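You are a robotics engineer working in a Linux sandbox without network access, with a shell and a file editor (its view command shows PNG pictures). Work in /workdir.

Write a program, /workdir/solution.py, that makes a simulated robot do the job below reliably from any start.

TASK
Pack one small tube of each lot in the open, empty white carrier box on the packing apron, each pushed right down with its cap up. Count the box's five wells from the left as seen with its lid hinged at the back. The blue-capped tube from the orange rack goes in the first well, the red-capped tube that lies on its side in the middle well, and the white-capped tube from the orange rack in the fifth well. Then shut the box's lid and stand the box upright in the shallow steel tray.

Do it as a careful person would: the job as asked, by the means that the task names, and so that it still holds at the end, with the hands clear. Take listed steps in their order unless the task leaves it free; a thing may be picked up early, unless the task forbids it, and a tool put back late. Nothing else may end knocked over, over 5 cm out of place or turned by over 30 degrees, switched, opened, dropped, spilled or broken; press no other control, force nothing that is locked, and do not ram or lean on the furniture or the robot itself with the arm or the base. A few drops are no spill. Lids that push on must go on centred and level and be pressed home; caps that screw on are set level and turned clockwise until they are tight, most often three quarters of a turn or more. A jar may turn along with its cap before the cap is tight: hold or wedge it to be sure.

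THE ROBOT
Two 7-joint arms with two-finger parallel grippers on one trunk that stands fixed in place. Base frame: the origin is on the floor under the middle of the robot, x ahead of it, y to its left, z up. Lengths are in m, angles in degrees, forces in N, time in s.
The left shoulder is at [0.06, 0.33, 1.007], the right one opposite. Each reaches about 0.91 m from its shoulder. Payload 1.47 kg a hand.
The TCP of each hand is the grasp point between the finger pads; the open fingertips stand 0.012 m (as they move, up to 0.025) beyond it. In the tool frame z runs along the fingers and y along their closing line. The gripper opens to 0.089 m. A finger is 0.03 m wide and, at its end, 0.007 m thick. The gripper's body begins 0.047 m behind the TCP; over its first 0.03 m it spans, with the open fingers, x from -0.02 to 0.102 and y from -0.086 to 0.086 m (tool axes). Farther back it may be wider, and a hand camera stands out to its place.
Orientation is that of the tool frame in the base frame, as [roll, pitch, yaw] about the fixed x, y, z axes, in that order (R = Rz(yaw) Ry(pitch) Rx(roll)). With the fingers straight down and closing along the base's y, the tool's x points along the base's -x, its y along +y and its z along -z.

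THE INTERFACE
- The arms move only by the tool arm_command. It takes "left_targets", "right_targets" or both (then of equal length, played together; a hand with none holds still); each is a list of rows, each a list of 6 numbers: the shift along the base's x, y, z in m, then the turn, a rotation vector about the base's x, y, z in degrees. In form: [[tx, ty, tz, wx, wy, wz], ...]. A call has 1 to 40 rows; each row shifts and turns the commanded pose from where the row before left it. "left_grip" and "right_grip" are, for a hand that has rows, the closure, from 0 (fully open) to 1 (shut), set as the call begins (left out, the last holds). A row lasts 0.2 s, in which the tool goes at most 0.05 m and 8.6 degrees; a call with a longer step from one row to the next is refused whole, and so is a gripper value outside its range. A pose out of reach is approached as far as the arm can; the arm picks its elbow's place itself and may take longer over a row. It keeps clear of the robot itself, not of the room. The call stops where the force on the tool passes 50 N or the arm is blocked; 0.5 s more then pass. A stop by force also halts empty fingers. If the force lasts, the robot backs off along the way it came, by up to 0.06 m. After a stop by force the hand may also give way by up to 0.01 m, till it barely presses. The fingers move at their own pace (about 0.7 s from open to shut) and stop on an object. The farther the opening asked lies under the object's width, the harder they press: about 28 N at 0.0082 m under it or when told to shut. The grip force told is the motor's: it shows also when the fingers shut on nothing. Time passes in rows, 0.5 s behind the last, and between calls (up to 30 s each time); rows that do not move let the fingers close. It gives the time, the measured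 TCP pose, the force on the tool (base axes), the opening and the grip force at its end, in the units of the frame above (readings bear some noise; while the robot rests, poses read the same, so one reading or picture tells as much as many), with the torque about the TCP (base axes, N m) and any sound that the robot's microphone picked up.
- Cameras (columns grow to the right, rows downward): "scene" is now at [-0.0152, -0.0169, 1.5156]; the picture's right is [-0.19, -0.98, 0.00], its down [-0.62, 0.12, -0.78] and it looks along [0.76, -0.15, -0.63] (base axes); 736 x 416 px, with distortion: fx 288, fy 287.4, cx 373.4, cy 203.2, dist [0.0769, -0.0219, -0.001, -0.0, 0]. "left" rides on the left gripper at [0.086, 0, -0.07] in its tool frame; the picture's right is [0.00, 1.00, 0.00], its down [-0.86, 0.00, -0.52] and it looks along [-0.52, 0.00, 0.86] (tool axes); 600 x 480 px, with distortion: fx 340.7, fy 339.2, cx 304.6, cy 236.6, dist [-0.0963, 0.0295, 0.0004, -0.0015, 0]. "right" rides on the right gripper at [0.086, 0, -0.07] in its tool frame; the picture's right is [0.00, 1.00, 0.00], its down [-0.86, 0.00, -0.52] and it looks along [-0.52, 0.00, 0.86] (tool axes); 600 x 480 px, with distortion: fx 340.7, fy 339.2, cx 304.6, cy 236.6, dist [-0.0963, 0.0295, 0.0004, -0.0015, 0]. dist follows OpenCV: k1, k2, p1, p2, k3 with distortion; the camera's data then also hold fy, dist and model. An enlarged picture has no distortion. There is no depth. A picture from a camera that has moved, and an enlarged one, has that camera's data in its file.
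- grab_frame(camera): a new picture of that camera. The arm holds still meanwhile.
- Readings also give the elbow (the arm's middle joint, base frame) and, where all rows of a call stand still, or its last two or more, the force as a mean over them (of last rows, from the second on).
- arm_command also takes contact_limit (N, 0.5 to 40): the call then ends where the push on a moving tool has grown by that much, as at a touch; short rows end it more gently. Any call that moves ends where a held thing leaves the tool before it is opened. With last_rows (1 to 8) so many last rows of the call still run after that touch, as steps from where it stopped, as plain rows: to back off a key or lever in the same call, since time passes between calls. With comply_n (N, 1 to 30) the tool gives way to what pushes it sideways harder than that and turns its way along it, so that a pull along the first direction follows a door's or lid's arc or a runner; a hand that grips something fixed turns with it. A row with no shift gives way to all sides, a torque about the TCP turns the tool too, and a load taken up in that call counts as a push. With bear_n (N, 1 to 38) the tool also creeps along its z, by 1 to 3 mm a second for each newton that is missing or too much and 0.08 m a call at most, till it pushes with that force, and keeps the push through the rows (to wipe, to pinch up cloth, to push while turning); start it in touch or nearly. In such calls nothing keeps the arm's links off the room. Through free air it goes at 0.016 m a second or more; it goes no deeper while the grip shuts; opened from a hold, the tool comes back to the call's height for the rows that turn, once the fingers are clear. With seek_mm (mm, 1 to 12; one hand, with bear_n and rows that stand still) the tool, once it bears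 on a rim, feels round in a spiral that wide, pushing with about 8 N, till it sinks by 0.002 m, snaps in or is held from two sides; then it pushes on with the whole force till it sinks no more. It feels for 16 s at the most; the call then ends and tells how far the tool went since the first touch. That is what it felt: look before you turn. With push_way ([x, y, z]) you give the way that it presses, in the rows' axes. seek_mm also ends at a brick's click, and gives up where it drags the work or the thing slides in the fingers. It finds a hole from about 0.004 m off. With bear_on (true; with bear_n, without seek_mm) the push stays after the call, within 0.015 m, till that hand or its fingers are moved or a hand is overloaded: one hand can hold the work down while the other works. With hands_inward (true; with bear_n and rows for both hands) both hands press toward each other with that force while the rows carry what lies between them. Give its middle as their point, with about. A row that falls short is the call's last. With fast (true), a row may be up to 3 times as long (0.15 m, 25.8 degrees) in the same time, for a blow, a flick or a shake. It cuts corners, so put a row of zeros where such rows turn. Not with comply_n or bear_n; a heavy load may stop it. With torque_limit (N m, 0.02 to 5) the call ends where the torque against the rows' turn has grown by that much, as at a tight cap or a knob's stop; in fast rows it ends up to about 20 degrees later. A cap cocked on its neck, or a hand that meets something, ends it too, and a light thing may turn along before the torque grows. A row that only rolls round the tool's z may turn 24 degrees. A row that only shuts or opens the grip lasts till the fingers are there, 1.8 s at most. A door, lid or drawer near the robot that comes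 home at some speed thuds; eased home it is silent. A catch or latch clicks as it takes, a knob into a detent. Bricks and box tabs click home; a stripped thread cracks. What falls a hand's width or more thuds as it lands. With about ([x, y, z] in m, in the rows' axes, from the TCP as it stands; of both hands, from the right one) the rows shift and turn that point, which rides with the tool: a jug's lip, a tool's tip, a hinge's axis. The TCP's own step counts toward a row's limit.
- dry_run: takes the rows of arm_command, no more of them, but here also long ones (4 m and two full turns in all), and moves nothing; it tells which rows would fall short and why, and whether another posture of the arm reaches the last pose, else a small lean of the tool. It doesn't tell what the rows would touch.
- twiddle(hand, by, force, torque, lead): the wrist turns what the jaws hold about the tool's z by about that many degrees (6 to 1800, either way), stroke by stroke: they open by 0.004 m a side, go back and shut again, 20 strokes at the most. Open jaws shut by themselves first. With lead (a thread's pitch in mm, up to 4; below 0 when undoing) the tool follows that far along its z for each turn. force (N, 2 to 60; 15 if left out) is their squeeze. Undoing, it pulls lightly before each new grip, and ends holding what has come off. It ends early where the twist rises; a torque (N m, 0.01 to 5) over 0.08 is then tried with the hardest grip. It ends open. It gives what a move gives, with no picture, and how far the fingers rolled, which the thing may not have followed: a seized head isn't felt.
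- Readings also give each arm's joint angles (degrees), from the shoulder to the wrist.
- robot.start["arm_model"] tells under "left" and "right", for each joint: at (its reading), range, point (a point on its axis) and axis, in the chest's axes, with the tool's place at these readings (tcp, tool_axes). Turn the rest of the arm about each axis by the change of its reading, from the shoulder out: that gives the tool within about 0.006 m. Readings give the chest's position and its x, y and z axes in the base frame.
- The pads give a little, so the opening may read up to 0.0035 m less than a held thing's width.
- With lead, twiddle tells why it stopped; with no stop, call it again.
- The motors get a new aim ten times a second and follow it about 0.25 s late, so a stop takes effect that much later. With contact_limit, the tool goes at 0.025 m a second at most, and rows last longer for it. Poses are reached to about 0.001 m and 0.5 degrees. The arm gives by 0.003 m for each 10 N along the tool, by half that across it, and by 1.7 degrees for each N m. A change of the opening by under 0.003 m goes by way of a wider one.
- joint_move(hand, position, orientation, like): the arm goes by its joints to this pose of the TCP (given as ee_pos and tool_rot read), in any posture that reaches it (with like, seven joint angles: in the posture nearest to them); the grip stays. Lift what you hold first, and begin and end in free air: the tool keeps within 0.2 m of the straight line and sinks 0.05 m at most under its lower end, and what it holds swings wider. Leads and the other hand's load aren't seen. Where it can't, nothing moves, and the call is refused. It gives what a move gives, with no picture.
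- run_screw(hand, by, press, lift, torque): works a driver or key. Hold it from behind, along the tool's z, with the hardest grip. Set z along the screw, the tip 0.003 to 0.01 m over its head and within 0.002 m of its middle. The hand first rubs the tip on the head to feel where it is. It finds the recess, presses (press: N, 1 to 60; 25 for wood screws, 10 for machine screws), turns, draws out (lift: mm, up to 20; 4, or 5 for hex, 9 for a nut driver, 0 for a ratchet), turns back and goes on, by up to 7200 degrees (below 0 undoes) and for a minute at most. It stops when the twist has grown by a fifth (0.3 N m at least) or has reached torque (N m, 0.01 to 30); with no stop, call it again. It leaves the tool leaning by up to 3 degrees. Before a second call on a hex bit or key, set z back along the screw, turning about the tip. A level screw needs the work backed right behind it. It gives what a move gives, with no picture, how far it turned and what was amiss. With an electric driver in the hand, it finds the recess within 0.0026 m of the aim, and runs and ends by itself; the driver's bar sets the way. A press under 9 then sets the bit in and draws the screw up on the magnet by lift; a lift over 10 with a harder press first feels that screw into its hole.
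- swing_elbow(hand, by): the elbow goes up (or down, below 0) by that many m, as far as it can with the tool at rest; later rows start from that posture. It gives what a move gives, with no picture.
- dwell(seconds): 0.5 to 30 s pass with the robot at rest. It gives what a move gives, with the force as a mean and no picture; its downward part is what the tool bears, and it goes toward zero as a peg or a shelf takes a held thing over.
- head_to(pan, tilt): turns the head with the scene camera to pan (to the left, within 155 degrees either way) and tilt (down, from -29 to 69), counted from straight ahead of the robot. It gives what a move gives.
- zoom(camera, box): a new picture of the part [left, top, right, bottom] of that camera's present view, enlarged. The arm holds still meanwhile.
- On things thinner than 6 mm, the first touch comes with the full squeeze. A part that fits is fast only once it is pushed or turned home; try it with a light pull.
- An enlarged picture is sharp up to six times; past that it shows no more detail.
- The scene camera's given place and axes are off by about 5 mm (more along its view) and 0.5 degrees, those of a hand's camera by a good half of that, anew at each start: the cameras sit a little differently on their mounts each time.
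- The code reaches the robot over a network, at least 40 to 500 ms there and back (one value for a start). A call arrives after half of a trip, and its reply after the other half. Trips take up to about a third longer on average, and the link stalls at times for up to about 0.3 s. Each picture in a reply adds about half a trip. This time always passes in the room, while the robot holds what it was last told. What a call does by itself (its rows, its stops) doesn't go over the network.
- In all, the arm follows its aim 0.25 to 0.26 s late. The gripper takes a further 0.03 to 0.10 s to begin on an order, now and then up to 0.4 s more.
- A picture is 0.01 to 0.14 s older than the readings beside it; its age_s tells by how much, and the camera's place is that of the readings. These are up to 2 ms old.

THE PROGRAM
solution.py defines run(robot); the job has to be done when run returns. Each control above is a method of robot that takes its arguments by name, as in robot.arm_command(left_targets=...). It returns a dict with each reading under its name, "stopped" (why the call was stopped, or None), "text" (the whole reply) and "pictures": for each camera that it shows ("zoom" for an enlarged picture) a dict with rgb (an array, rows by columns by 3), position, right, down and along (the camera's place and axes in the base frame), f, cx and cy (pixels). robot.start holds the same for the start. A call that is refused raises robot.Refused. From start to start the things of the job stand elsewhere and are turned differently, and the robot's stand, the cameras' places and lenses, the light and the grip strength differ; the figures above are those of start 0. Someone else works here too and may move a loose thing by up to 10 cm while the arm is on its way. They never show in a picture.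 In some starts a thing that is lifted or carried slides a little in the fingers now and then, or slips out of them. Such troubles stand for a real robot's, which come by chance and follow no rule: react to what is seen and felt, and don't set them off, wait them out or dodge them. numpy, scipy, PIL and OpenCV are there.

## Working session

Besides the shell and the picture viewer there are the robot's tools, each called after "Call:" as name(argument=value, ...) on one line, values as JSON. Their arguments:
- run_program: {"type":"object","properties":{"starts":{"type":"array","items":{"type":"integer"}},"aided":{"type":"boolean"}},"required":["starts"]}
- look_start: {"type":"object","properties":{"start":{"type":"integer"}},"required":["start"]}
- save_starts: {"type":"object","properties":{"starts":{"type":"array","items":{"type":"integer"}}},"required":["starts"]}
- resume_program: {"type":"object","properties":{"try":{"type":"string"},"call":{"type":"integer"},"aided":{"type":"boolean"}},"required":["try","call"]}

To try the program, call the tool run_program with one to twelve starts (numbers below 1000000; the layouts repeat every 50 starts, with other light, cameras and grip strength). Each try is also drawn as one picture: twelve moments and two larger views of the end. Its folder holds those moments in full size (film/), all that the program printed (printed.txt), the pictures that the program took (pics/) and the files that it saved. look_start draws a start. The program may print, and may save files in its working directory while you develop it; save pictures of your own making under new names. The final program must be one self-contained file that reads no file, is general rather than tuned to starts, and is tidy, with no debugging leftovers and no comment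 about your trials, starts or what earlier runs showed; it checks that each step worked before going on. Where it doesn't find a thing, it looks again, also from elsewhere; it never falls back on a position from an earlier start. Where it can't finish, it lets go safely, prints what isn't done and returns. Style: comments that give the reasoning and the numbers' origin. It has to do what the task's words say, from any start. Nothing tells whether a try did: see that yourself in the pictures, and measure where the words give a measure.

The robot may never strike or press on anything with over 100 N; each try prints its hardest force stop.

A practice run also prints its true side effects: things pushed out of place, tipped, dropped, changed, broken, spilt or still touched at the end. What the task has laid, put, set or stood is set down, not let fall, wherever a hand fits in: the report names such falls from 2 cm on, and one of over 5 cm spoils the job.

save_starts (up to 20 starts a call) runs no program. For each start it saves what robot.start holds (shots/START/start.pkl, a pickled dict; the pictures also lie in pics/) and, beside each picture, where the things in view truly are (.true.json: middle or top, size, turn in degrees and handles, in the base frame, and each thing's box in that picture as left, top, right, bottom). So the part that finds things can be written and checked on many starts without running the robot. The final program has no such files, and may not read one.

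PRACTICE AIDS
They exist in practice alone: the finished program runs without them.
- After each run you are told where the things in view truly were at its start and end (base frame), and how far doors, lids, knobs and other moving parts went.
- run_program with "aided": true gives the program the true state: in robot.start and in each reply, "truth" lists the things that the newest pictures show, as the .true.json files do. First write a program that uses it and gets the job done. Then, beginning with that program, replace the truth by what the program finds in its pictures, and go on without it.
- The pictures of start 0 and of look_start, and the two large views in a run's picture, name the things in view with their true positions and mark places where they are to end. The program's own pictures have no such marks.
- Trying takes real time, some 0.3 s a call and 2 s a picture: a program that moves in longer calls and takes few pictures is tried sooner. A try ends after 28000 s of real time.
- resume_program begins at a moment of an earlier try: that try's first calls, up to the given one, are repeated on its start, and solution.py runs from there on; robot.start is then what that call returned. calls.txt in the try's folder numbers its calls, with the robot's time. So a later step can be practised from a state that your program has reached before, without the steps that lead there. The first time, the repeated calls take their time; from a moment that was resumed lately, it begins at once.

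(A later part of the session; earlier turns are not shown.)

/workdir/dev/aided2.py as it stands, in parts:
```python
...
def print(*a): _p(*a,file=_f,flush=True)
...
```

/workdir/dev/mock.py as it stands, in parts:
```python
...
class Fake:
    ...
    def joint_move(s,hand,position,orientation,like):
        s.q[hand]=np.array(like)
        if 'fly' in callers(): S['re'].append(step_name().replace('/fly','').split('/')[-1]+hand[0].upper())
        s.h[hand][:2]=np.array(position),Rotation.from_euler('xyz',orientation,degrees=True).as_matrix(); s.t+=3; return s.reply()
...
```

View /workdir/runs/038_start37/film.png

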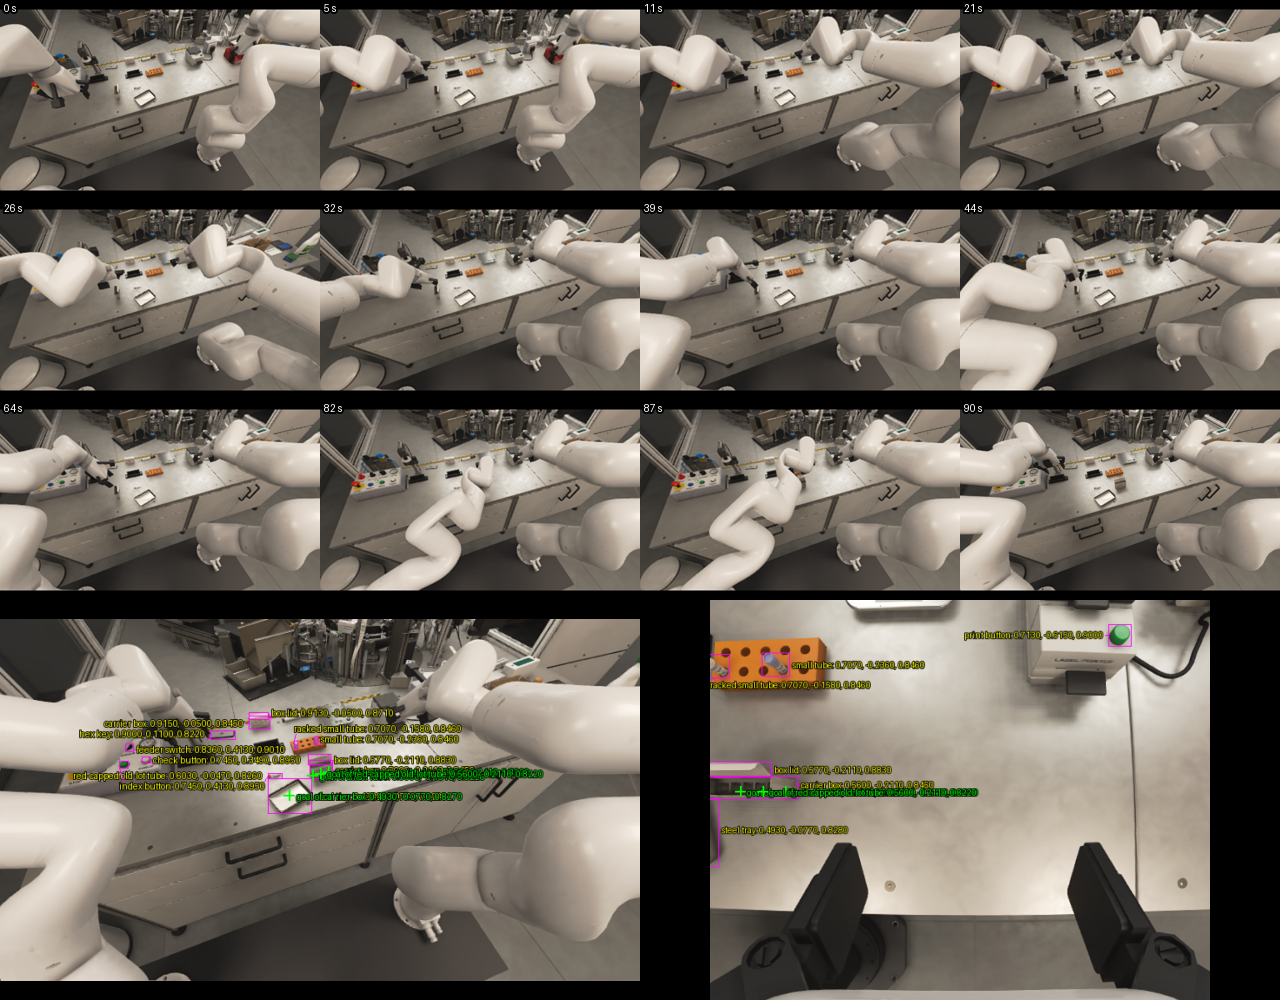

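```bash
cd /workdir; ls runs/038_start37 runs/038_start37/film; grep -n "def fixtures" -A14 src/d_eyes.py; grep -n "swing_to\|\.fly(\|\.park(" src/*.py
```

```text
runs/038_start37:
calls.txt
film
film.png
printed.txt
solution.py

runs/038_start37/film:
00_0s.png
01_5s.png
02_11s.png
03_21s.png
04_26s.png
05_32s.png
06_39s.png
07_44s.png
08_64s.png
09_82s.png
10_87s.png
11_90s.png
27:    def fixtures(self, front=0.0):
28-        """The strip where the machine's low nests stand: from 0.31 behind the edge, or from that x."""
29-        return Block(np.array([max(front, self.edge + 0.31) + 0.1, 0, self.table]), 0, (0.2, 2.0, 0.024))
30-
31-    def obstacles(self, thing, *but):
32-        """What fingers must keep off as they take a thing, which may lie in the tray or on the rack."""
33-        blocks = self.blocks(thing.name, "tray", *but) + self.things["tray"].walls()
34-        if thing.foot[2] < self.table + 0.002:
35-            blocks.append(self.fixtures(thing.shape()[:, 0].max() + 0.005))
36-        return [block for block in blocks if block.foot[2] + block.size[2] > thing.foot[2] + 0.001]
37-
38-    def apron(self, front, back, step, sides=(-0.52, 0.34)):
39-        """Places on the table, from so far to so far behind its edge; the apron's width by default."""
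40-        return lattice((self.edge + front, self.edge + back), sides, (self.table, self.table), step=step)
41-
src/a_motion.py:385:    def swing_to(self, pose, *then):
src/a_motion.py:404:            self.swing_to(over, *poses, *then)
src/a_motion.py:414:            self.swing_to(rest)
src/d_eyes.py:143:                hand.swing_to(Pose([x, y + 0.19 * hand.side, self.table + 0.28], 0, 40))
src/d_eyes.py:148:            other.park()
src/d_eyes.py:150:                hand.fly(view)
src/d_eyes.py:188:                hand.fly(view)
src/e_job.py:128:        self.other(hand).park()
src/e_job.py:129:        hand.fly(hover, then=then, width=grasp.width)
src/e_job.py:139:        hand.park()
src/e_job.py:251:        hand.fly(viewpoint(tube.crown, grasp.pose.yaw, 36, 0.22), then=(grasp.pose, packing))
src/e_job.py:295:        watcher.fly(view.moved(UP * 0.05 - heading(view.yaw) * 0.05), view)
src/e_job.py:321:        hand.park()
src/e_job.py:326:        hand.fly(viewpoint(self.box.crown, yaw, 35, 0.17), then=(Pose(self.box.well(name, 0.07), yaw, 35),))
src/e_job.py:345:        hand.park()
src/e_job.py:357:        holder.fly(hold.off(0.05, 0.03), then=(hold.pose,), width=hold.width)
src/e_job.py:368:        pusher.fly(finger(0.034, 0.11).moved(along * 0.06), finger(0.034, 0.10), width=width)
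src/e_job.py:382:            hand.park()
src/e_job.py:392:            hand.fly(viewpoint(tray.foot, hand.radial(tray.foot), 35, 0.27))
src/e_job.py:395:                hand.park()
src/e_job.py:409:                    self.other(hand).park()
src/e_job.py:413:                hand.park()
src/e_job.py:424:        self.left.park()
src/e_job.py:452:        hand.park()
```

```bash
cd /workdir; python3 -c "
from PIL import Image
a=Image.open('runs/038_start37/film/11_90s.png');b=Image.open('runs/038_start37/film/09_82s.png');print(a.size)
w,h=a.size
box=(0,0,w//2,h*6//10)
a=a.crop(box);b=b.crop(box)
m=Image.new('RGB',(a.width*2,a.height));m.paste(a,(0,0));m.paste(b,(a.width,0));m=m.resize((1400,int(1400*m.height/m.width)),Image.LANCZOS);m.save('/tmp/m.png')"; cat src/d_eyes.py
```

```text
(640, 400)


# ------------------------------------------------------------------------------------ the scene

# Shares of an outline that lie on edges. A thing shows 0.7 or more of its own; clutter and
# look-alikes stay under LIKELY as a rule, and well under SURE. Glare or a hand can wipe out half
# of an outline, but so much of it just where the thing was last seen shows that it is STILL there.
STILL, LIKELY, SURE = 0.45, 0.6, 0.75

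# Until its mount is known, a camera may be this much nearer or farther than it is told: three
# times the error that is to be expected along its view.
DEPTH = 0.012


class Scene:
    """What the hand cameras have found on the apron."""

    def __init__(self, link, hands):
        self.link, self.hands = link, hands
        self.table = BENCH  # until study_box has measured it
        self.edge = None    # the x of its front edge
        self.things = {}

    def blocks(self, *but):
        return [block for name, thing in self.things.items() if name not in but for block in thing.blocks()]

    def fixtures(self, front=0.0):
        """The strip where the machine's low nests stand: from 0.31 behind the edge, or from that x."""
        return Block(np.array([max(front, self.edge + 0.31) + 0.1, 0, self.table]), 0, (0.2, 2.0, 0.024))

    def obstacles(self, thing, *but):
        """What fingers must keep off as they take a thing, which may lie in the tray or on the rack."""
        blocks = self.blocks(thing.name, "tray", *but) + self.things["tray"].walls()
        if thing.foot[2] < self.table + 0.002:
            blocks.append(self.fixtures(thing.shape()[:, 0].max() + 0.005))
        return [block for block in blocks if block.foot[2] + block.size[2] > thing.foot[2] + 0.001]

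    def apron(self, front, back, step, sides=(-0.52, 0.34)):
        """Places on the table, from so far to so far behind its edge; the apron's width by default."""
        return lattice((self.edge + front, self.edge + back), sides, (self.table, self.table), step=step)

    def look(self, hand, at=None, width=None):
        """A whole picture, or an enlarged one that is so wide at that place."""
        if not self.link.at_rest:
            # A picture is older than its readings, so the arm has to be quite still.
            self.link.call("dwell", seconds=0.5)
        if at is None:
            data = self.link.call("grab_frame", camera=hand.name)["pictures"][hand.name]
        else:
            ahead = (at - hand.place(CAMERA)) @ hand.axes @ CAMERA_AXES
            middle, whole = through_lens(hand.lens, ahead), np.array(hand.lens["rgb"].shape[1::-1])
            size = whole * np.clip(width / ahead[2] * hand.lens["f"] / whole[0], 1 / 6, 1)
            corner = np.clip([middle.real, middle.imag] - size / 2, 0, whole - size)
            box = np.r_[corner, corner + size].astype(int).tolist()
            data = self.link.call("zoom", camera=hand.name, box=box)["pictures"]["zoom"]
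        hand.offsets.append(data["position"] - hand.place(CAMERA))
        picture = Picture(data, hand, self.hands)
        if hand.steel is None:
            hand.steel = np.median(picture.colours[picture.clear > 0], axis=0)
        return picture

    def recognise(self, hands, thing, reach, span):
        """Look closely for a thing near where it is expected; gives it and its share."""
        pictures = [self.look(hand, thing.crown, thing.VIEW) for hand in hands]
        depth = 0.0 if hands[0].calibrated else DEPTH
        # A shadow or a bent lid can lead the search astray, so the expected pose is tried as well.
        guesses = thing.hunt(pictures, reach, span, depth)[0], thing
        fits = [guess.refined(pictures, depth or thing.VAGUE) for guess in guesses]
        found, share = max(((one, share * one.looks_right(pictures[0])) for one, share in fits), key=lambda fit: fit[1])
        return found.at(np.r_[found.foot[:2], thing.foot[2]], found.yaw), share

    def confirm(self, name, *hands, reach=0.009):
        """Measure a known thing again; someone may have moved it."""
        found, share = self.recognise(hands, self.things[name], reach, 10)
        if share < (STILL if np.linalg.norm(found.foot - self.things[name].foot) < 0.003 else LIKELY):
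            raise Trouble(f"the {name}{' tube' * (name in WELLS)} is not seen where it should be")
        self.things[name] = found
        return found

    def find_edge(self, pictures):
        """The table's front edge: a long step across the view from the dark floor to bright steel."""
        places = lattice((0.3, 0.65), (0, 0), (self.table, self.table), step=0.004)
        edge = line((0, -0.35, 0), (0, 0.25, 0), 80, 1)
        poses, scores = search([(picture, edge) for picture in pictures], places, 0, 0, 0.004, finest=0.004)
        return poses[0, 0] if scores[0] > 0.1 else None

    def hints(self, kind, name, places, pictures):
        """Each picture's four likeliest poses of a thing among the places, with the hand that sees it."""
        hints = []
        for picture in pictures:
            # Bare steel is smooth and need not be searched.
            crowns = places + UP * kind.SIZE[2]
            busy = blurred(np.abs(steps(picture.light, 1)), 0.35 * kind.SIZE[1] * np.median(picture.scale(crowns)))
            worth = places[picture.shows(crowns) & (picture.read(busy, crowns) > 0.035)]
            if not len(worth):
                continue
            thing = kind(worth.mean(0), 0, name)
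            poses, scores = search(thing.sights(picture), worth, 0, kind.SPAN, kind.PLAY, finest=kind.PLAY)
            for _ in range(4):
                if len(poses) and scores[0] > 0.25:
                    foot = poses[0, :3]
                    if kind is not Tray and "tray" in self.things and self.things["tray"].contains(foot):
                        foot = foot + UP * Tray.FLOOR
                    hints.append((scores[0], picture.hand, thing.at(foot, poses[0, 3])))
                    apart = np.linalg.norm(poses[:, :2] - poses[0, :2], axis=1) > 0.02
                    poses, scores = poses[apart], scores[apart]
        return [hint[1:] for hint in sorted(hints, key=lambda hint: -hint[0])]

    def candidates(self, name, kinds, depth, pictures):
        """Hints for each kind in turn; the later searches are only made if they are asked for."""
        if name not in WELLS:
            for kind in kinds:
                # The rack's place is behind the apron, in line with the machine's fixtures.
                places = self.apron(0.01, 0.43 if kind is Rack else depth, 1.5 * kind.PLAY)
                yield from self.hints(kind, name, places, pictures)
            return
        rack, tray, closer = self.things.get("rack"), self.things.get("tray"), None
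        if rack and name != "red":
            # These tubes come from the rack, and one that has slipped may lie on top of it.
            holes = rack.HOLES[:, None] + lattice((-0.006, 0.006), (-0.006, 0.006), (0, 0), step=0.003)
            top = lattice((-0.068, 0.068), (-0.029, 0.029), (rack.SIZE[2],) * 2, step=0.003)
            nearest = min(self.hands, key=lambda hand: np.linalg.norm(hand.tcp - rack.foot))
            closer = [self.look(nearest, rack.crown, rack.VIEW)]
            yield from self.hints(StandingTube, name, rack.place(holes.reshape(-1, 3)), closer)
        known, places = self.blocks("tray", name) + (tray.walls() if tray else []), self.apron(0.01, depth, 0.003)
        places = places[clearance(places[:, None], known) > 0.002] if known else places
        # A lying tube's edges are fainter than those of the things around it, so these are masked.
        yield from self.hints(LyingTube, name, places, [picture.without(known) for picture in pictures])
        yield from self.hints(StandingTube, name, places, pictures)
        if closer:
            yield from self.hints(LyingTube, name, rack.place(top), closer)

    def lookouts(self):
        """Pictures from one place after another, and how far behind the table's edge to search them.

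        Both hands look down from side by side, high enough to see the whole apron. The fingers
        hide a part of it, so they look from three places, and ever farther back: the machine's
        fixtures begin 0.29 behind the edge. At last one hand looks behind the box.
        """
        for x, y, depth in ((0.53, -0.06, 0.255), (0.45, -0.11, 0.3), (0.60, -0.01, 0.36)):
            for hand in self.hands:
                hand.release(OPEN)
                hand.swing_to(Pose([x, y + 0.19 * hand.side, self.table + 0.28], 0, 40))
            yield [self.look(hand) for hand in self.hands], depth
        box = self.things.get("box")
        if isinstance(box, Box):
            hand, other = self.by_reach(box)
            other.park()
            for view in filter(hand.reaches, box.views(hand)[1:]):
                hand.fly(view)
                yield [self.look(hand)], 0.36

    def by_reach(self, thing):
        """Both hands, the one whose shoulder is nearer to the thing first."""
        return sorted(self.hands, key=lambda hand: np.linalg.norm(thing.foot - SHOULDER[hand.name]))

    def survey(self, boxes, tubes):
        """Find the rack, the tray, the box (as one of these kinds) and these tubes afresh."""
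        wanted = {"rack": [Rack], "tray": [Tray], "box": boxes}
        wanted.update({name: [LyingTube, StandingTube] for name in WELLS if name in tubes})
        self.things, shares = {}, dict.fromkeys(wanted, LIKELY)
        for pictures, depth in self.lookouts():
            self.edge = self.edge or self.find_edge(pictures)
            for name, kinds in wanted.items():
                if self.edge is None or shares[name] >= SURE:
                    continue
                for hand, hint in self.candidates(name, kinds, depth, pictures):
                    found, share = self.recognise([hand], hint, 0.012, 180)
                    if share > shares[name]:
                        self.things[name], shares[name] = found, share
                    if share >= SURE:
                        break
            if min(shares.values()) >= SURE:
                return
        missing = [name + " tube" * (name in WELLS) for name in wanted if name not in self.things]
        if missing:
            raise Trouble("not found: " + ", ".join(missing))

    def study_box(self, hand):
        """Look at the open box from all round, to learn its pose and how this camera sits on its mount.

        A tube has only about 0.001 to spare in its well, and the mount is off by several times
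        that. Its error turns with the hand while the box stays, so the views tell them apart.
        """
        box, pictures = self.things["box"], []
        for views in zip(*(box.views(hand, slant) for slant in (0, 10, 20, 30))):
            for view in list(filter(hand.reaches, views))[:1]:
                hand.fly(view)
                pictures.append(self.look(hand, box.crown, box.VIEW))
        if len(pictures) < 3:
            raise Trouble("the box stands too far away to be looked at from all sides")

        def reading(flip, depth):
            hand.mount = np.r_[0, 0, depth, 0, 0, 0]
            found = [box.at(box.foot, box.yaw + flip).hunt([picture], 0.012, 10) for picture in pictures]
            return sum(score for _, score in found), hand.mount, [one for one, _ in found]

        # One view can mistake the side of the hinge, on which the wells' order depends, or take the
        # ledge inside for a rim that is farther away. So all vote on the side and on the depth.
        readings = (reading(flip, depth) for flip in (0, 180) for depth in np.linspace(-DEPTH, DEPTH, 7))
        _, hand.mount, seen = max(readings, key=lambda reading: reading[0])

        # The unknowns are the box's pose and the mount, the latter with the errors told for it.
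        # Once one hand has measured the table's height, it holds for the other too.
        first = not any(other.calibrated for other in self.hands)
        slack = np.array([0.01, 0.01, 0.01 if first else 0.0003, 5, 0.003, 0.003, 0.005, 0.006, 0.006, 0.006])
        corners = Box.RIM[[0, 19, 20, 39]]
        for _ in range(2):  # the second pass mends a view that had locked on a wrong edge
            pixels = [picture.project(one.refined([picture], 0.003)[0].place(corners[:, :3]))
                      for picture, one in zip(pictures, seen)]
            guess = np.r_[seen[0].foot[:2], self.table, seen[0].yaw]

            def misses(change):
                points = placed(corners, guess + change[:4])[0]
                errors = np.concatenate([(picture.project(points, change[4:]) - at) / picture.scale(points)
                                         for picture, at in zip(pictures, pixels)])
                return np.r_[errors.real, errors.imag]

            change = robust(misses, slack, 0.0002)
            pose, hand.mount = guess + change[:4], change[4:]
            # A bent lid misleads the vote. Its fold scores over 0.5 on its own side, under 0.2 on the other.
            box, reverse = (box.at(pose[:3], pose[3] + flip) for flip in (0, 180))
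            seen = [reverse if reverse.lid_seen(pictures) > box.lid_seen(pictures) + 0.2 else box] * len(pictures)
        box, share = seen[0].refined(pictures)
        hand.calibrated = share >= LIKELY
        if not hand.calibrated:
            hand.mount = np.zeros(6)
            raise Trouble("the views of the box do not agree")
        if first:
            rise = UP * (box.foot[2] - self.table)
            self.things = {name: thing.at(thing.foot + rise, thing.yaw) for name, thing in self.things.items()}
            self.table = box.foot[2]
        self.things["box"] = box.at(np.r_[box.foot[:2], self.table], box.yaw)
```

View /tmp/m.png

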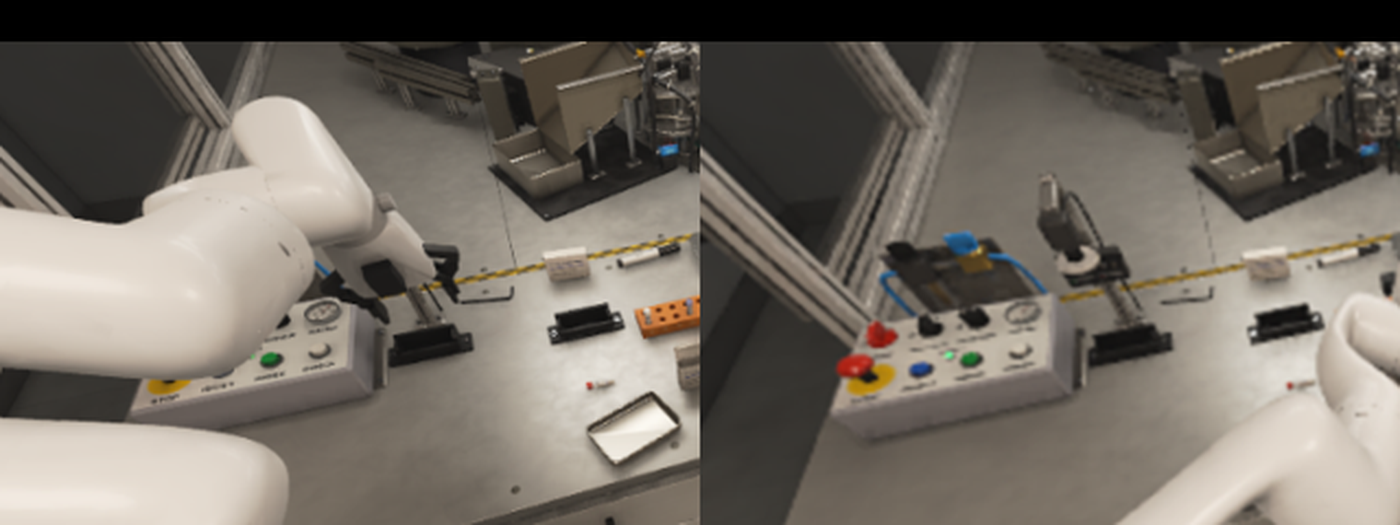

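```bash
cd /workdir; cat dev/hook.py; cat dev/mock.py; ls runs/037_start37 runs/037_start37/pics | head -30; ls runs | wc -l; ls runs/*/log.pkl 2>/dev/null | wc -l
```

```text
# ---- development hooks ----
import pickle, sys as _sys, time as _time
_f=open('say.txt','w'); _cf=open('calls.pkl','wb'); CALLS=[]; _p=print; LOG=[]; TR={}; JOB=[]
def say(*a): _p('%6.1f'%JOB[0].scene.link.reply['time_s'],*a,file=_f,flush=True)
import traceback as _tb
def print(*a):
    say('PRINT',*a); _p('%.0f'%JOB[0].scene.link.reply['time_s'],str(a[0])[:110])
    e=_sys.exc_info()[1]
    if e is not None: say('   at',' > '.join(f.name for f in _tb.extract_tb(e.__traceback__) if f.name!='g'))
    if e is not None and not isinstance(e,Trouble): say(_tb.format_exc())
np.set_printoptions(precision=2,suppress=True,linewidth=200)
TN={'blue':'small tube','red':'red-capped old-lot tube','white':'racked small tube','box':'carrier box','tray':'steel tray','rack':'tube rack'}
def _wrap(cls,name,after=None,before=None):
    f=getattr(cls,name)
    def g(self,*a,**k):
        if before: before(self,*a,**k)
        r=f(self,*a,**k)
        if after: after(self,r,*a,**k)
        return r
    setattr(cls,name,g)
_wrap(Job,'__init__',lambda s,r,*a:JOB.append(s))
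def _call(s,rep,control,**k):
    for t in rep.get('truth') or []:
        c=t.get('centre',t.get('top'))
        if t['name'] in('carrier box','box lid') and c[0]>0.88 or t['name']=='tube rack' and c[2]<0.8: continue
        TR[t['name']]=t
    if control in('zoom','grab_frame'):
        d=rep['pictures']['zoom' if control=='zoom' else k['camera']]
        fr=_sys._getframe(); names=[]
        while fr: names.append(fr.f_code.co_name); fr=fr.f_back
        names=[n for n in names if n not in('g','_call','call','look','<listcomp>','<genexpr>')]; names=[n for n in names[:names.index('run')] if n not in('attempt','work')]
        j=JOB[0]
        LOG.append(dict(tag='/'.join(names[::-1]),hand=k['camera'],rep={a:b for a,b in s.reply.items() if a not in('pictures','text','truth','arm_model')},cam={a:b for a,b in d.items() if a!='rgb'},T=dict(TR),mount={h.name:h.mount for h in j.hands},table=j.scene.table,
                        things={n:(type(t).__name__,t.foot,t.yaw) for n,t in j.scene.things.items()}))
        pickle.dump(LOG,open('log.pkl','wb'))
    CALLS.append(dict(n=len(CALLS)+1,control=control,k=k,rep={a:b for a,b in rep.items() if a not in('pictures','truth','arm_model')},T=dict(TR))); pickle.dump(CALLS[-1],_cf); _cf.flush()
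    if rep.get('stopped') and 'as was asked' not in rep['stopped']: say('STOP',rep['stopped'][:120])
_wrap(Link,'call',_call)
def _err(t):
    T=TR.get(TN[t.name])
    return '' if not T else f"err {1000*(t.foot[:2]-T['centre'][:2])} {wrap(t.yaw-T['yaw']):.1f} tilt {T['tilt']} z {T['centre'][2]}"
def _refined(s,r,pictures,*a):
    say(f"   #{len(LOG)-1} {LOG[-1]['tag']} {type(s).__name__} {s.name} {np.round(r[0].foot,3).tolist()} {r[0].yaw:.0f} share {r[1]:.2f} looks {r[0].looks_right(pictures[0])} n{len(pictures)}",_err(r[0]))
_wrap(Thing,'refined',_refined)
_wrap(Scene,'find_edge',lambda s,r,*a:say('edge',r))
_wrap(Scene,'study_box',lambda s,r,h:say('studied',h.name,'table %.4f'%s.table,1000*h.mount[:3],np.degrees(h.mount[3:]),_err(s.things['box'])))
_wrap(Job,'sight_bottom',lambda s,r,h,b:say('bottom',1000*r,'change',1000*(r-b)))
for _n in('move','lay_ready','pick','insert','press','shut_lid','stand_in_tray','clear_up','put_down','lower'):
    _wrap(Job,_n,None,lambda s,*a,_n=_n,**k:say(_n.upper(),*[getattr(x,'name',x) for x in a if isinstance(x,(str,Hand))]))
def _send(s,r,rows,width=None,touch=None):
    if touch is not None and r: say('   touch',s.name,_sys._getframe(3).f_code.co_name,'z %.4f'%s.tcp[2],s.reading('contact_force'))
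_wrap(Hand,'send',_send)

_wrap(Job,'take',lambda s,r,h,t,g,**k:say('   took',h.name,t.name,'opening %.4f'%h.opening,'yaw %.0f lean %.0f twist %.0f'%(g.pose.yaw,g.pose.lean,h.twist(g.pose))))
_wrap(Job,'set_down',None,lambda s,h,g:say('   SET_DOWN',h.name,np.round(g.pose.tcp,3).tolist(),'yaw %.0f lean %.0f twist %.0f'%(g.pose.yaw,g.pose.lean,h.twist(g.pose)),h.reading('joint angles')))
def _swing(s,r,p,*then):
    if _sys._getframe(2).f_code.co_name=='fly':
        e,q=s.posture(p,*then); say('REPOSTURE',s.name,_sys._getframe(3).f_code.co_name,'ease %.0f'%e,np.round(q).tolist(),'diff %.0f'%np.abs(q-s.reading('joint angles')).max())
_wrap(Hand,'swing_to',_swing)
"""Kinematic mock-up: the real Job with a fake robot and truth for eyes."""
import sys,glob,json,random,time,collections
for _f in sorted(glob.glob('/workdir/src/[a-e]_*.py')): exec(compile(open(_f).read(),_f,'exec'))
np.set_printoptions(precision=3,suppress=True,linewidth=200)
W={}; EV=[]; S={}
def print(*a): EV.append(' '.join(map(str,a)))
def callers():
    fr=sys._getframe(); n=[]
    while fr: n.append(fr.f_code.co_name); fr=fr.f_back
    return n
def step_name():
    n=callers(); return '/'.join([x for x in n[::-1] if x in('survey','study','stage','lay_ready','pick','insert','press','shut_lid','stand_in_tray','put_down','withdraw','move','take','carry','set_down','park','fly')])
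import pickle
START=pickle.load(open('/workdir/shots/0/start.pkl','rb'))
class Fake:
    class Refused(Exception): pass
    def __init__(s):
        s.h={n:[np.array(START[n+'_ee_pos']),tool_axes(180,0),OPEN] for n in('left','right')}; s.held={}; s.t=0
        s.q={n:np.array(START[n+'_joint angles']) for n in s.h}; s.arm={n:Arm(START['arm_model'][n],START['chest position']) for n in s.h}
        s.start=dict(s.reply(),pictures=dict(left=0,right=0),arm_model=START['arm_model']); s.start['chest position']=START['chest position']
    def reply(s,stop=None):
        r=dict(stopped=stop)
        for n,(p,R,w) in s.h.items():
            e=Rotation.from_matrix(R).as_euler('xyz',degrees=True)
            r.update({n+'_ee_pos':p.tolist(),n+'_tool_rot':e.tolist(),n+'_opening':w,n+'_joint angles':s.q[n].tolist()})
        return r
    def joint_move(s,hand,position,orientation,like):
        s.q[hand]=np.array(like)
        if 'fly' in callers(): S['re'].append(step_name().replace('/fly','').split('/')[-1]+hand[0].upper())
        s.h[hand][:2]=np.array(position),Rotation.from_euler('xyz',orientation,degrees=True).as_matrix(); s.t+=3; return s.reply()
    def land(s,n):
        name,kind,pts=s.held.pop(n); p,R,_=s.h[n]; a,b=p+pts@R.T
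        if issubclass(kind,Tube):
            box=W['box']; l=box.local(b)
            if abs(l[0])<0.04 and abs(l[1])<0.01: assert np.linalg.norm(b[:2]-box.well(name,0)[:2])<0.002; S['in'].add(name); return
            up=unit(a-b)[2]>0.9
            t=StandingTube(np.r_[b[:2],0.82],0,name) if up else LyingTube(np.r_[(a+b)[:2]/2,0.82],bearing(b-a),name)
        else: t=type(W.get('was',kind(TCP,0,'')))(np.r_[a[:2]+S['rng'].normal(0,0.0015,2),0.82],bearing(b-a),name)
        if W['tray'].contains(t.foot): t=t.at(t.foot+UP*0.004,t.yaw)
        W[name]=t
    def arm_command(s,contact_limit=None,**k):
        n='left' if 'left_targets' in k else 'right'; h=s.h[n]; H=getattr(S['job'],n); c=callers(); s.t+=0.7
        if n+'_grip' in k:
            w=OPEN*(1-k[n+'_grip'])
            if 'grip' in c:
                fr=sys._getframe()
                while fr.f_code.co_name!='take': fr=fr.f_back
                t=fr.f_locals['thing']; w=fr.f_locals['grasp'].thickness
                if 'shut_lid' not in c:
                    t=W.pop(t.name); s.held[n]=t.name,type(t),((t.ends if isinstance(t,Tube) else t.place([[0,0,0],[0.04,0,0]]))-h[0])@h[1]
                    S['takes'].append(t.name[0]+n[0].upper())
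            elif n in s.held: s.land(n)
            h[2]=w
        for i,row in enumerate(k[n+'_targets']):
            row=np.array(row); s.t+=0.2
            assert np.linalg.norm(row[:3])<=0.05 and np.linalg.norm(row[3:])<=8.6,row
            p,R=h[0]+row[:3],Rotation.from_rotvec(row[3:],degrees=True).as_matrix()@h[1]
            pts=p+hand_shape(round(h[2],3))@R.T
            low=(p+tip_corner(h[2])@R.T)[2]; floor=0.82
            if contact_limit and row[2]<0:
                if 'take' in c and 'shift' in c:
                    fr=sys._getframe()
                    while fr.f_code.co_name!='take': fr=fr.f_back
                    if low<fr.f_locals['thing'].foot[2]: return s.reply('as was asked')
                if n in s.held and('set_down' in c or 'lower' in c) and (p+s.held[n][2]@R.T)[:,2].min()<0.819+0.004*W['tray'].contains(p)+0.005*(s.held[n][1] is LyingTube and 'set_down' in c): return s.reply('as was asked')
                if 'press' in c and low<0.8685: return s.reply('as was asked')
                if 'shut_lid' in c and 'take' not in c and low<0.8725: W['box']=ShutBox(W['box'].foot,W['box'].yaw,'box'); h[0]=p; return s.reply('as was asked')
            h[0],h[1]=p,R
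            q=s.arm[n].follow(s.q[n],p,R)
            if q is None: S['warn']['reach '+step_name()]+=1
            else:
                rg=s.arm[n].range
                if min((q-rg[:,0]).min(),(rg[:,1]-q).min())<3: S['warn'][f'limit q{1+np.minimum(q-rg[:,0],rg[:,1]-q).argmin()} '+step_name()]+=1
                if np.abs(q-s.q[n]).max()>45: S['warn']['whirl '+step_name()]+=1
                s.q[n]=q
            if abs(wrap(Rotation.from_matrix(R).as_euler('xyz',degrees=True)[2]-H.radial(p)))>170: S['warn']['twist '+step_name()]+=1
            if pts[:,2].min()<0.818: S['warn']['table '+step_name()]+=1
            if ((pts[:,0]>S['edge']+0.29)&(pts[:,2]<0.82+0.1)&((pts[:,1]>W['rack'].foot[1]+0.42)|(pts[:,1]<W['rack'].foot[1]-0.28))).any() or ((pts[:,0]>S['edge']+0.37)&(pts[:,2]<0.82+0.17)&(pts[:,1]>W['rack'].foot[1]+0.3)).any(): S['warn']['machine '+step_name()]+=1
            for name,t in W.items():
                own=name=='box' and any(x in c for x in('press','shut_lid','withdraw')) or any(x in c for x in('take','set_down')) and name not in('tray','rack') and np.linalg.norm(t.foot[:2]-p[:2])<0.095 and (name==S['job'].load[0].name if 'set_down' in c else True) or name=='box' and 'insert' in c and 'carry' not in c and 'fly' not in c
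                if not own and clearance(pts,t.walls() if name=='tray' else t.blocks())<0.001 and not(name=='rack' and 'take' in c): S['warn'][f'hit {name} '+step_name()]+=1
            o=s.h['left' if n=='right' else 'right']; q=o[0]+hand_shape(0.089)[::7]@o[1].T
            if np.linalg.norm(pts[::7,None]-q,axis=-1).min()<0.015: S['warn']['hands '+step_name()]+=1
            if n in s.held and issubclass(s.held[n][1],Tube) and 'insert' in c:
                b=(p+s.held[n][2]@R.T)[1]; S['near']=min(S['near'],b[0]-S['edge'])
                if S['drop']==s.held[n][0] and S['rng'].random()<0.04 and 'carry' in c or S['drop']==s.held[n][0] and b[2]>0.87 and 'carry' not in c:
                    name=s.held.pop(n)[0]; S['drop']=None; h[2]=0.0
                    while True:
                        t=(LyingTube if S['rng'].random()<0.85 else StandingTube)(np.r_[b[:2]+S['rng'].normal(0,0.035,2),0.82],S['rng'].uniform(-180,180),name)
                        if t.foot[0]>S['edge']+0.02 and t.foot[0]<S['edge']+0.27 and clearance(t.shape(),[b for m,x in W.items() for b in(x.walls() if m=='tray' else x.blocks())])>0.0005: break
                    if W['tray'].contains(t.foot): t=t.at(t.foot+UP*0.004,t.yaw)
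                    W[name]=t; EV.append(f'DROP {type(t).__name__} {name} d={t.foot[0]-S["edge"]:.3f} y={t.foot[1]:.3f} z={t.foot[2]:.3f} yaw {t.yaw:.0f} rack gap {clearance(t.shape(),W["rack"].blocks()):.3f} tray gap {clearance(t.shape(),W["tray"].walls()):.3f} box gap {clearance(t.shape(),W["box"].blocks()):.3f}')
                    return s.reply('the held thing left the tool')
        return s.reply()
def survey(s,boxes,tubes):
    s.edge=S['edge']; s.things={n:t for n,t in W.items() if n not in WELLS or n in tubes}
    for hand in s.hands: hand.release(OPEN); hand.swing_to(Pose([0.53,-0.06+0.19*hand.side,1.1],0,40))
def recognise(s,hands,thing,reach,span):
    if 'press' in callers() and thing.name in WELLS: return thing,float(thing.name in S['in'])
    if S['move']==thing.name and S['rng'].random()<0.3:
        S['move']=None; t0=W[thing.name]
        for _ in range(100):
            t=t0.at(t0.foot+heading(S['rng'].uniform(0,360))*S['rng'].uniform(0.04,0.1),t0.yaw)
            if S['edge']+0.05<t.foot[0] and t.shape()[:,0].max()<S['edge']+0.28 and clearance(t.shape(),[b for m,x in W.items() if m!=t.name for b in x.blocks()])>0.01: W[t.name]=t; EV.append(f'MOVED {t.name} d={t.foot[0]-S["edge"]:.3f} {t.foot}'); break
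    t=W[thing.name]; return t,float(np.linalg.norm(t.foot[:2]-thing.foot[:2])<reach*1.3)
def study(s,hand):
    v=[x for vs in zip(*(s.things['box'].views(hand,k) for k in(0,10,20,30))) for x in list(filter(hand.reaches,vs))[:1]]
    for x in v: hand.fly(x)
    if len(v)<3: raise Trouble('too far to study')
    if len(v)<5: S['warn'][f'views {len(v)}']+=1
    hand.calibrated=True
Scene.survey,Scene.recognise,Scene.study_box=survey,recognise,study
Job.sight_bottom=lambda s,h,b:b
_i=Job.__init__
def _init(s,r): _i(s,r); S['job']=s
Job.__init__=_init
_ins=Job.insert
def _insert(s,h): S['places'].append(f'{s.box.foot[0]-S["edge"]:.2f},{s.box.foot[1]:.2f}'); _ins(s,h)
Job.insert=_insert
def layout(k):
    T={}
    for f in glob.glob(f'/workdir/shots/{k}/pics/*.true.json')+glob.glob(f'/workdir/shots/{k}/*.true.json'):
        d=json.load(open(f)); d=d if isinstance(d,list) else d.get('things',d)
        for t in d:
            c=t.get('centre',t.get('top'))
            if not(t['name']=='carrier box' and c[0]>0.8): T[t['name']]=t
    r=np.r_[T['red-capped old-lot tube']['centre'][:2],0.82]
    return r,[(np.r_[T[n]['centre'][:2],0.82]-r,T[n]['yaw']) for n in('carrier box','steel tray')]
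LAY=[layout(k) for k in range(20)]
def trial(seed,drop=False,move=False):
    rng=np.random.default_rng(seed); W.clear(); EV.clear()
    if seed<20: r,(b,t)=LAY[seed]
    else:
        r=np.array([rng.choice([0.603,0.653,0.703]),rng.choice([-0.047,0.003,0.053]),0.82]); b=LAY[rng.integers(20)][1][0]; t=LAY[rng.integers(20)][1][1]
        b=(b[0],rng.uniform(-180,180)); t=(t[0],t[1]+rng.uniform(-20,20))
    S.update(edge=r[0]-0.193,rng=rng,warn=collections.Counter(),takes=[],re=[],places=[],near=1,drop=rng.choice(list(WELLS)) if drop else None,move=rng.choice(['box','tray','red']) if move else None); S['in']=set()
    W.update(red=LyingTube(r,-96,'red'),box=Box(r+b[0],b[1],'box'),tray=Tray(r+t[0],t[1],'tray'),rack=Rack(r+[0.117,-0.163,0],-90,'rack'),blue=StandingTube(r+[0.104,-0.189,0.003],0,'blue'),white=StandingTube(r+[0.104,-0.111,0.003],0,'white'))
    if clearance(W['box'].shape(),W['red'].blocks()+W['tray'].blocks())<0.01: return
    R=Fake(); t0=time.time(); run(R); ok=EV[-1].startswith('Done')
    ev=[e for i,e in enumerate(EV[:-1]) if e not in EV[:i] and 'lost what' not in e and 'not seen where' not in e]
    if not ok or S['warn'] or '-v' in sys.argv: sys.stdout.write(f"{seed} {'ok' if ok else 'FAIL'} e={S['edge']:.2f} {' '.join(S['takes'])} | {' '.join(dict.fromkeys(S['places']))} near {S['near']:.2f} re {' '.join(S['re'])} {dict(S['warn']) or ''} {ev or ''} cpu {time.time()-t0:.0f}\n"); sys.stdout.flush()
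    return ok
if __name__=='__main__':
    r=[trial(k,'-d' in sys.argv,'-m' in sys.argv) for k in range(int(sys.argv[1]),int(sys.argv[2]))]
    sys.stdout.write(f'{r.count(True)} ok, {r.count(False)} failed\n')
runs/037_start37:
calls.pkl
calls.txt
film
film.png
log.pkl
pics
printed.txt
say.txt
solution.py

runs/037_start37/pics:
000_left.json
000_left.png
000_right.json
000_right.png
000_scene.json
000_scene.png
008_left.json
008_left.png
009_right.json
009_right.png
010_zoom.json
010_zoom.png
011_zoom.json
011_zoom.png
012_zoom.json
012_zoom.png
013_zoom.json
013_zoom.png
127
93
```

```bash
cd /workdir; cat > solution.py <<'EOF'
import numpy as np
def run(robot):
    for pos, rot in (([0.50, 0.22, 1.05], [180, -85, 0]), ([0.55, 0.45, 1.05], [180, -85, -50]), ([0.55, 0.02, 1.05], [180, -80, 45]), ([0.55, 0.25, 1.25], [180, -50, 0])):
        try:
            r = robot.joint_move(hand="left", position=pos, orientation=rot)
            print(r["stopped"], r["left_ee_pos"], r["left_joint angles"])
        except robot.Refused as e:
            print("refused", e)
        robot.dwell(seconds=0.6)
        robot.grab_frame(camera="left")
    for pos, rot in (([0.50, -0.25, 1.05], [180, -85, 0]), ([0.55, -0.45, 1.05], [180, -85, 45])):
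        try:
            r = robot.joint_move(hand="right", position=pos, orientation=rot)
        except robot.Refused as e:
            print("refused", e)
        robot.dwell(seconds=0.6)
        robot.grab_frame(camera="right")
EOF
```

```text
(no output)
```

Call:
run_program(starts=[37], aided=true)

```text
start 37: the program ran to its end; ended at 34 s after 18 calls; force stops 0; side effects: none; picture: runs/039_start37/film.png
truly, at the start (base frame, m): small tube middle [0.707, -0.236, 0.846], turned -90.0 degrees; first well of the carrier box in dial pocket 4 top [0.616, 0.091, 0.822], turned 175.0 degrees; racked small tube middle [0.707, -0.158, 0.846], turned -90.0 degrees; last well of the carrier box in dial pocket 4 top [0.556, 0.097, 0.822], turned 175.0 degrees; red-capped old-lot tube middle [0.603, -0.047, 0.826], turned 0.0 degrees; middle well of the carrier box in dial pocket 4 top [0.586, 0.094, 0.822], turned 175.0 degrees; box lid middle [0.584, 0.077, 0.883], turned to 120.0 degrees (shut 0.0, open 115.0); carrier box middle [0.586, 0.094, 0.845], turned 175.0 degrees; steel tray middle [0.493, -0.077, 0.828], turned 109.0 degrees; print button middle [0.713, -0.615, 0.9], slid to -0.0 (shut 0.0, open 0.004); label printer cord middle [0.746, -0.722, 0.831]; label printer middle [0.751, -0.585, 0.857], turned -90.0 degrees; reject bin middle [0.665, -0.91, 0.855], turned -94.0 degrees; printer lid middle [0.791, -0.585, 0.902], turned to -0.0 degrees (shut 0.0, open 105.0); label printer plug middle [0.802, -0.777, 0.872], turned -90.0 degrees; check button middle [0.745, 0.349, 0.895], slid to -0.0 (shut 0.0, open 0.004)
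truly, at the end (base frame, m): small tube middle [0.707, -0.236, 0.846], turned -90.0 degrees; first well of the carrier box in dial pocket 4 top [0.616, 0.091, 0.822], turned 175.0 degrees; racked small tube middle [0.707, -0.158, 0.846], turned -90.0 degrees; last well of the carrier box in dial pocket 4 top [0.556, 0.097, 0.822], turned 175.0 degrees; red-capped old-lot tube middle [0.603, -0.047, 0.826], turned 0.0 degrees; middle well of the carrier box in dial pocket 4 top [0.586, 0.094, 0.822], turned 175.0 degrees; box lid middle [0.584, 0.077, 0.883], turned to 120.0 degrees (shut 0.0, open 115.0); carrier box middle [0.586, 0.094, 0.845], turned 175.0 degrees; steel tray middle [0.493, -0.077, 0.828], turned 109.0 degrees; print button middle [0.713, -0.615, 0.9], slid to -0.0 (shut 0.0, open 0.004); printer lid middle [0.791, -0.585, 0.902], turned to -0.0 degrees (shut 0.0, open 105.0); label printer middle [0.751, -0.585, 0.857], turned -90.0 degrees; check scale tare button middle [0.809, -0.42, 0.839], slid to -0.0 (shut 0.0, open 0.002); used label roll middle [0.787, -0.585, 0.854], turned 0.0 degrees; tube rack middle [0.72, -0.21, 0.831], turned -90.0 degrees; check scale middle [0.867, -0.375, 0.829], turned -90.0 degrees
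truly, parts that move: box lid turns from 0 (shut) to 115 (open) degrees: 120 at the start, 120 to 120 on the way, 120 at the end; print button slides from 0 (shut) to 4 (open) mm: -0 at the start, -0 to -0 on the way, -0 at the end; printer lid turns from 0 (shut) to 105 (open) degrees: -0 at the start, -0 to -0 on the way, -0 at the end; check button slides from 0 (shut) to 4 (open) mm: -0 at the start, -0 to -0 on the way, -0 at the end; index button slides from 0 (shut) to 4 (open) mm: -0 at the start, -0 to -0 on the way, -0 at the end; reset button slides from 0 (shut) to 4 (open) mm: -0 at the start, -0 to -0 on the way, -0 at the end; emergency stop button slides from 0 (shut) to 7 (open) mm: 0 at the start, 0 to 0 on the way, 0 at the end; hood light switch turns from 0 (shut) to 90 (open) degrees: 90 at the start, 90 to 90 on the way, 90 at the end
None [0.5003, 0.2199, 1.0499] [76.8, -54.8, -54.9, 163.7, -145.3, 62.7, 115.6]
None [0.5499, 0.4498, 1.0495] [91.9, -61.0, -111.6, 95.2, -141.6, -55.0, 67.5]
None [0.5502, 0.0201, 1.05] [98.9, 39.4, -56.7, 96.4, -50.3, 73.7, 113.9]
None [0.5492, 0.2497, 1.25] [39.5, -28.8, -20.1, 118.0, -33.6, 44.2, 32.3]
```

```bash
cd /workdir; ls runs/039_start37/pics; python3 -c "
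from PIL import Image
import glob
f=[x for x in sorted(glob.glob('runs/039_start37/pics/*.png')) if '000_' not in x and 'scene' not in x]
print(f)
m=Image.new('RGB',(1800,960))
for i,x in enumerate(f): m.paste(Image.open(x),(600*(i%3),480*(i//3)))
m.save('/tmp/m.png')"
```

```text
000_left.json
000_left.png
000_right.json
000_right.png
000_scene.json
000_scene.png
004_left.json
004_left.png
008_left.json
008_left.png
011_left.json
011_left.png
015_left.json
015_left.png
019_right.json
019_right.png
023_right.json
023_right.png
['runs/039_start37/pics/004_left.png', 'runs/039_start37/pics/008_left.png', 'runs/039_start37/pics/011_left.png', 'runs/039_start37/pics/015_left.png', 'runs/039_start37/pics/019_right.png', 'runs/039_start37/pics/023_right.png']
```

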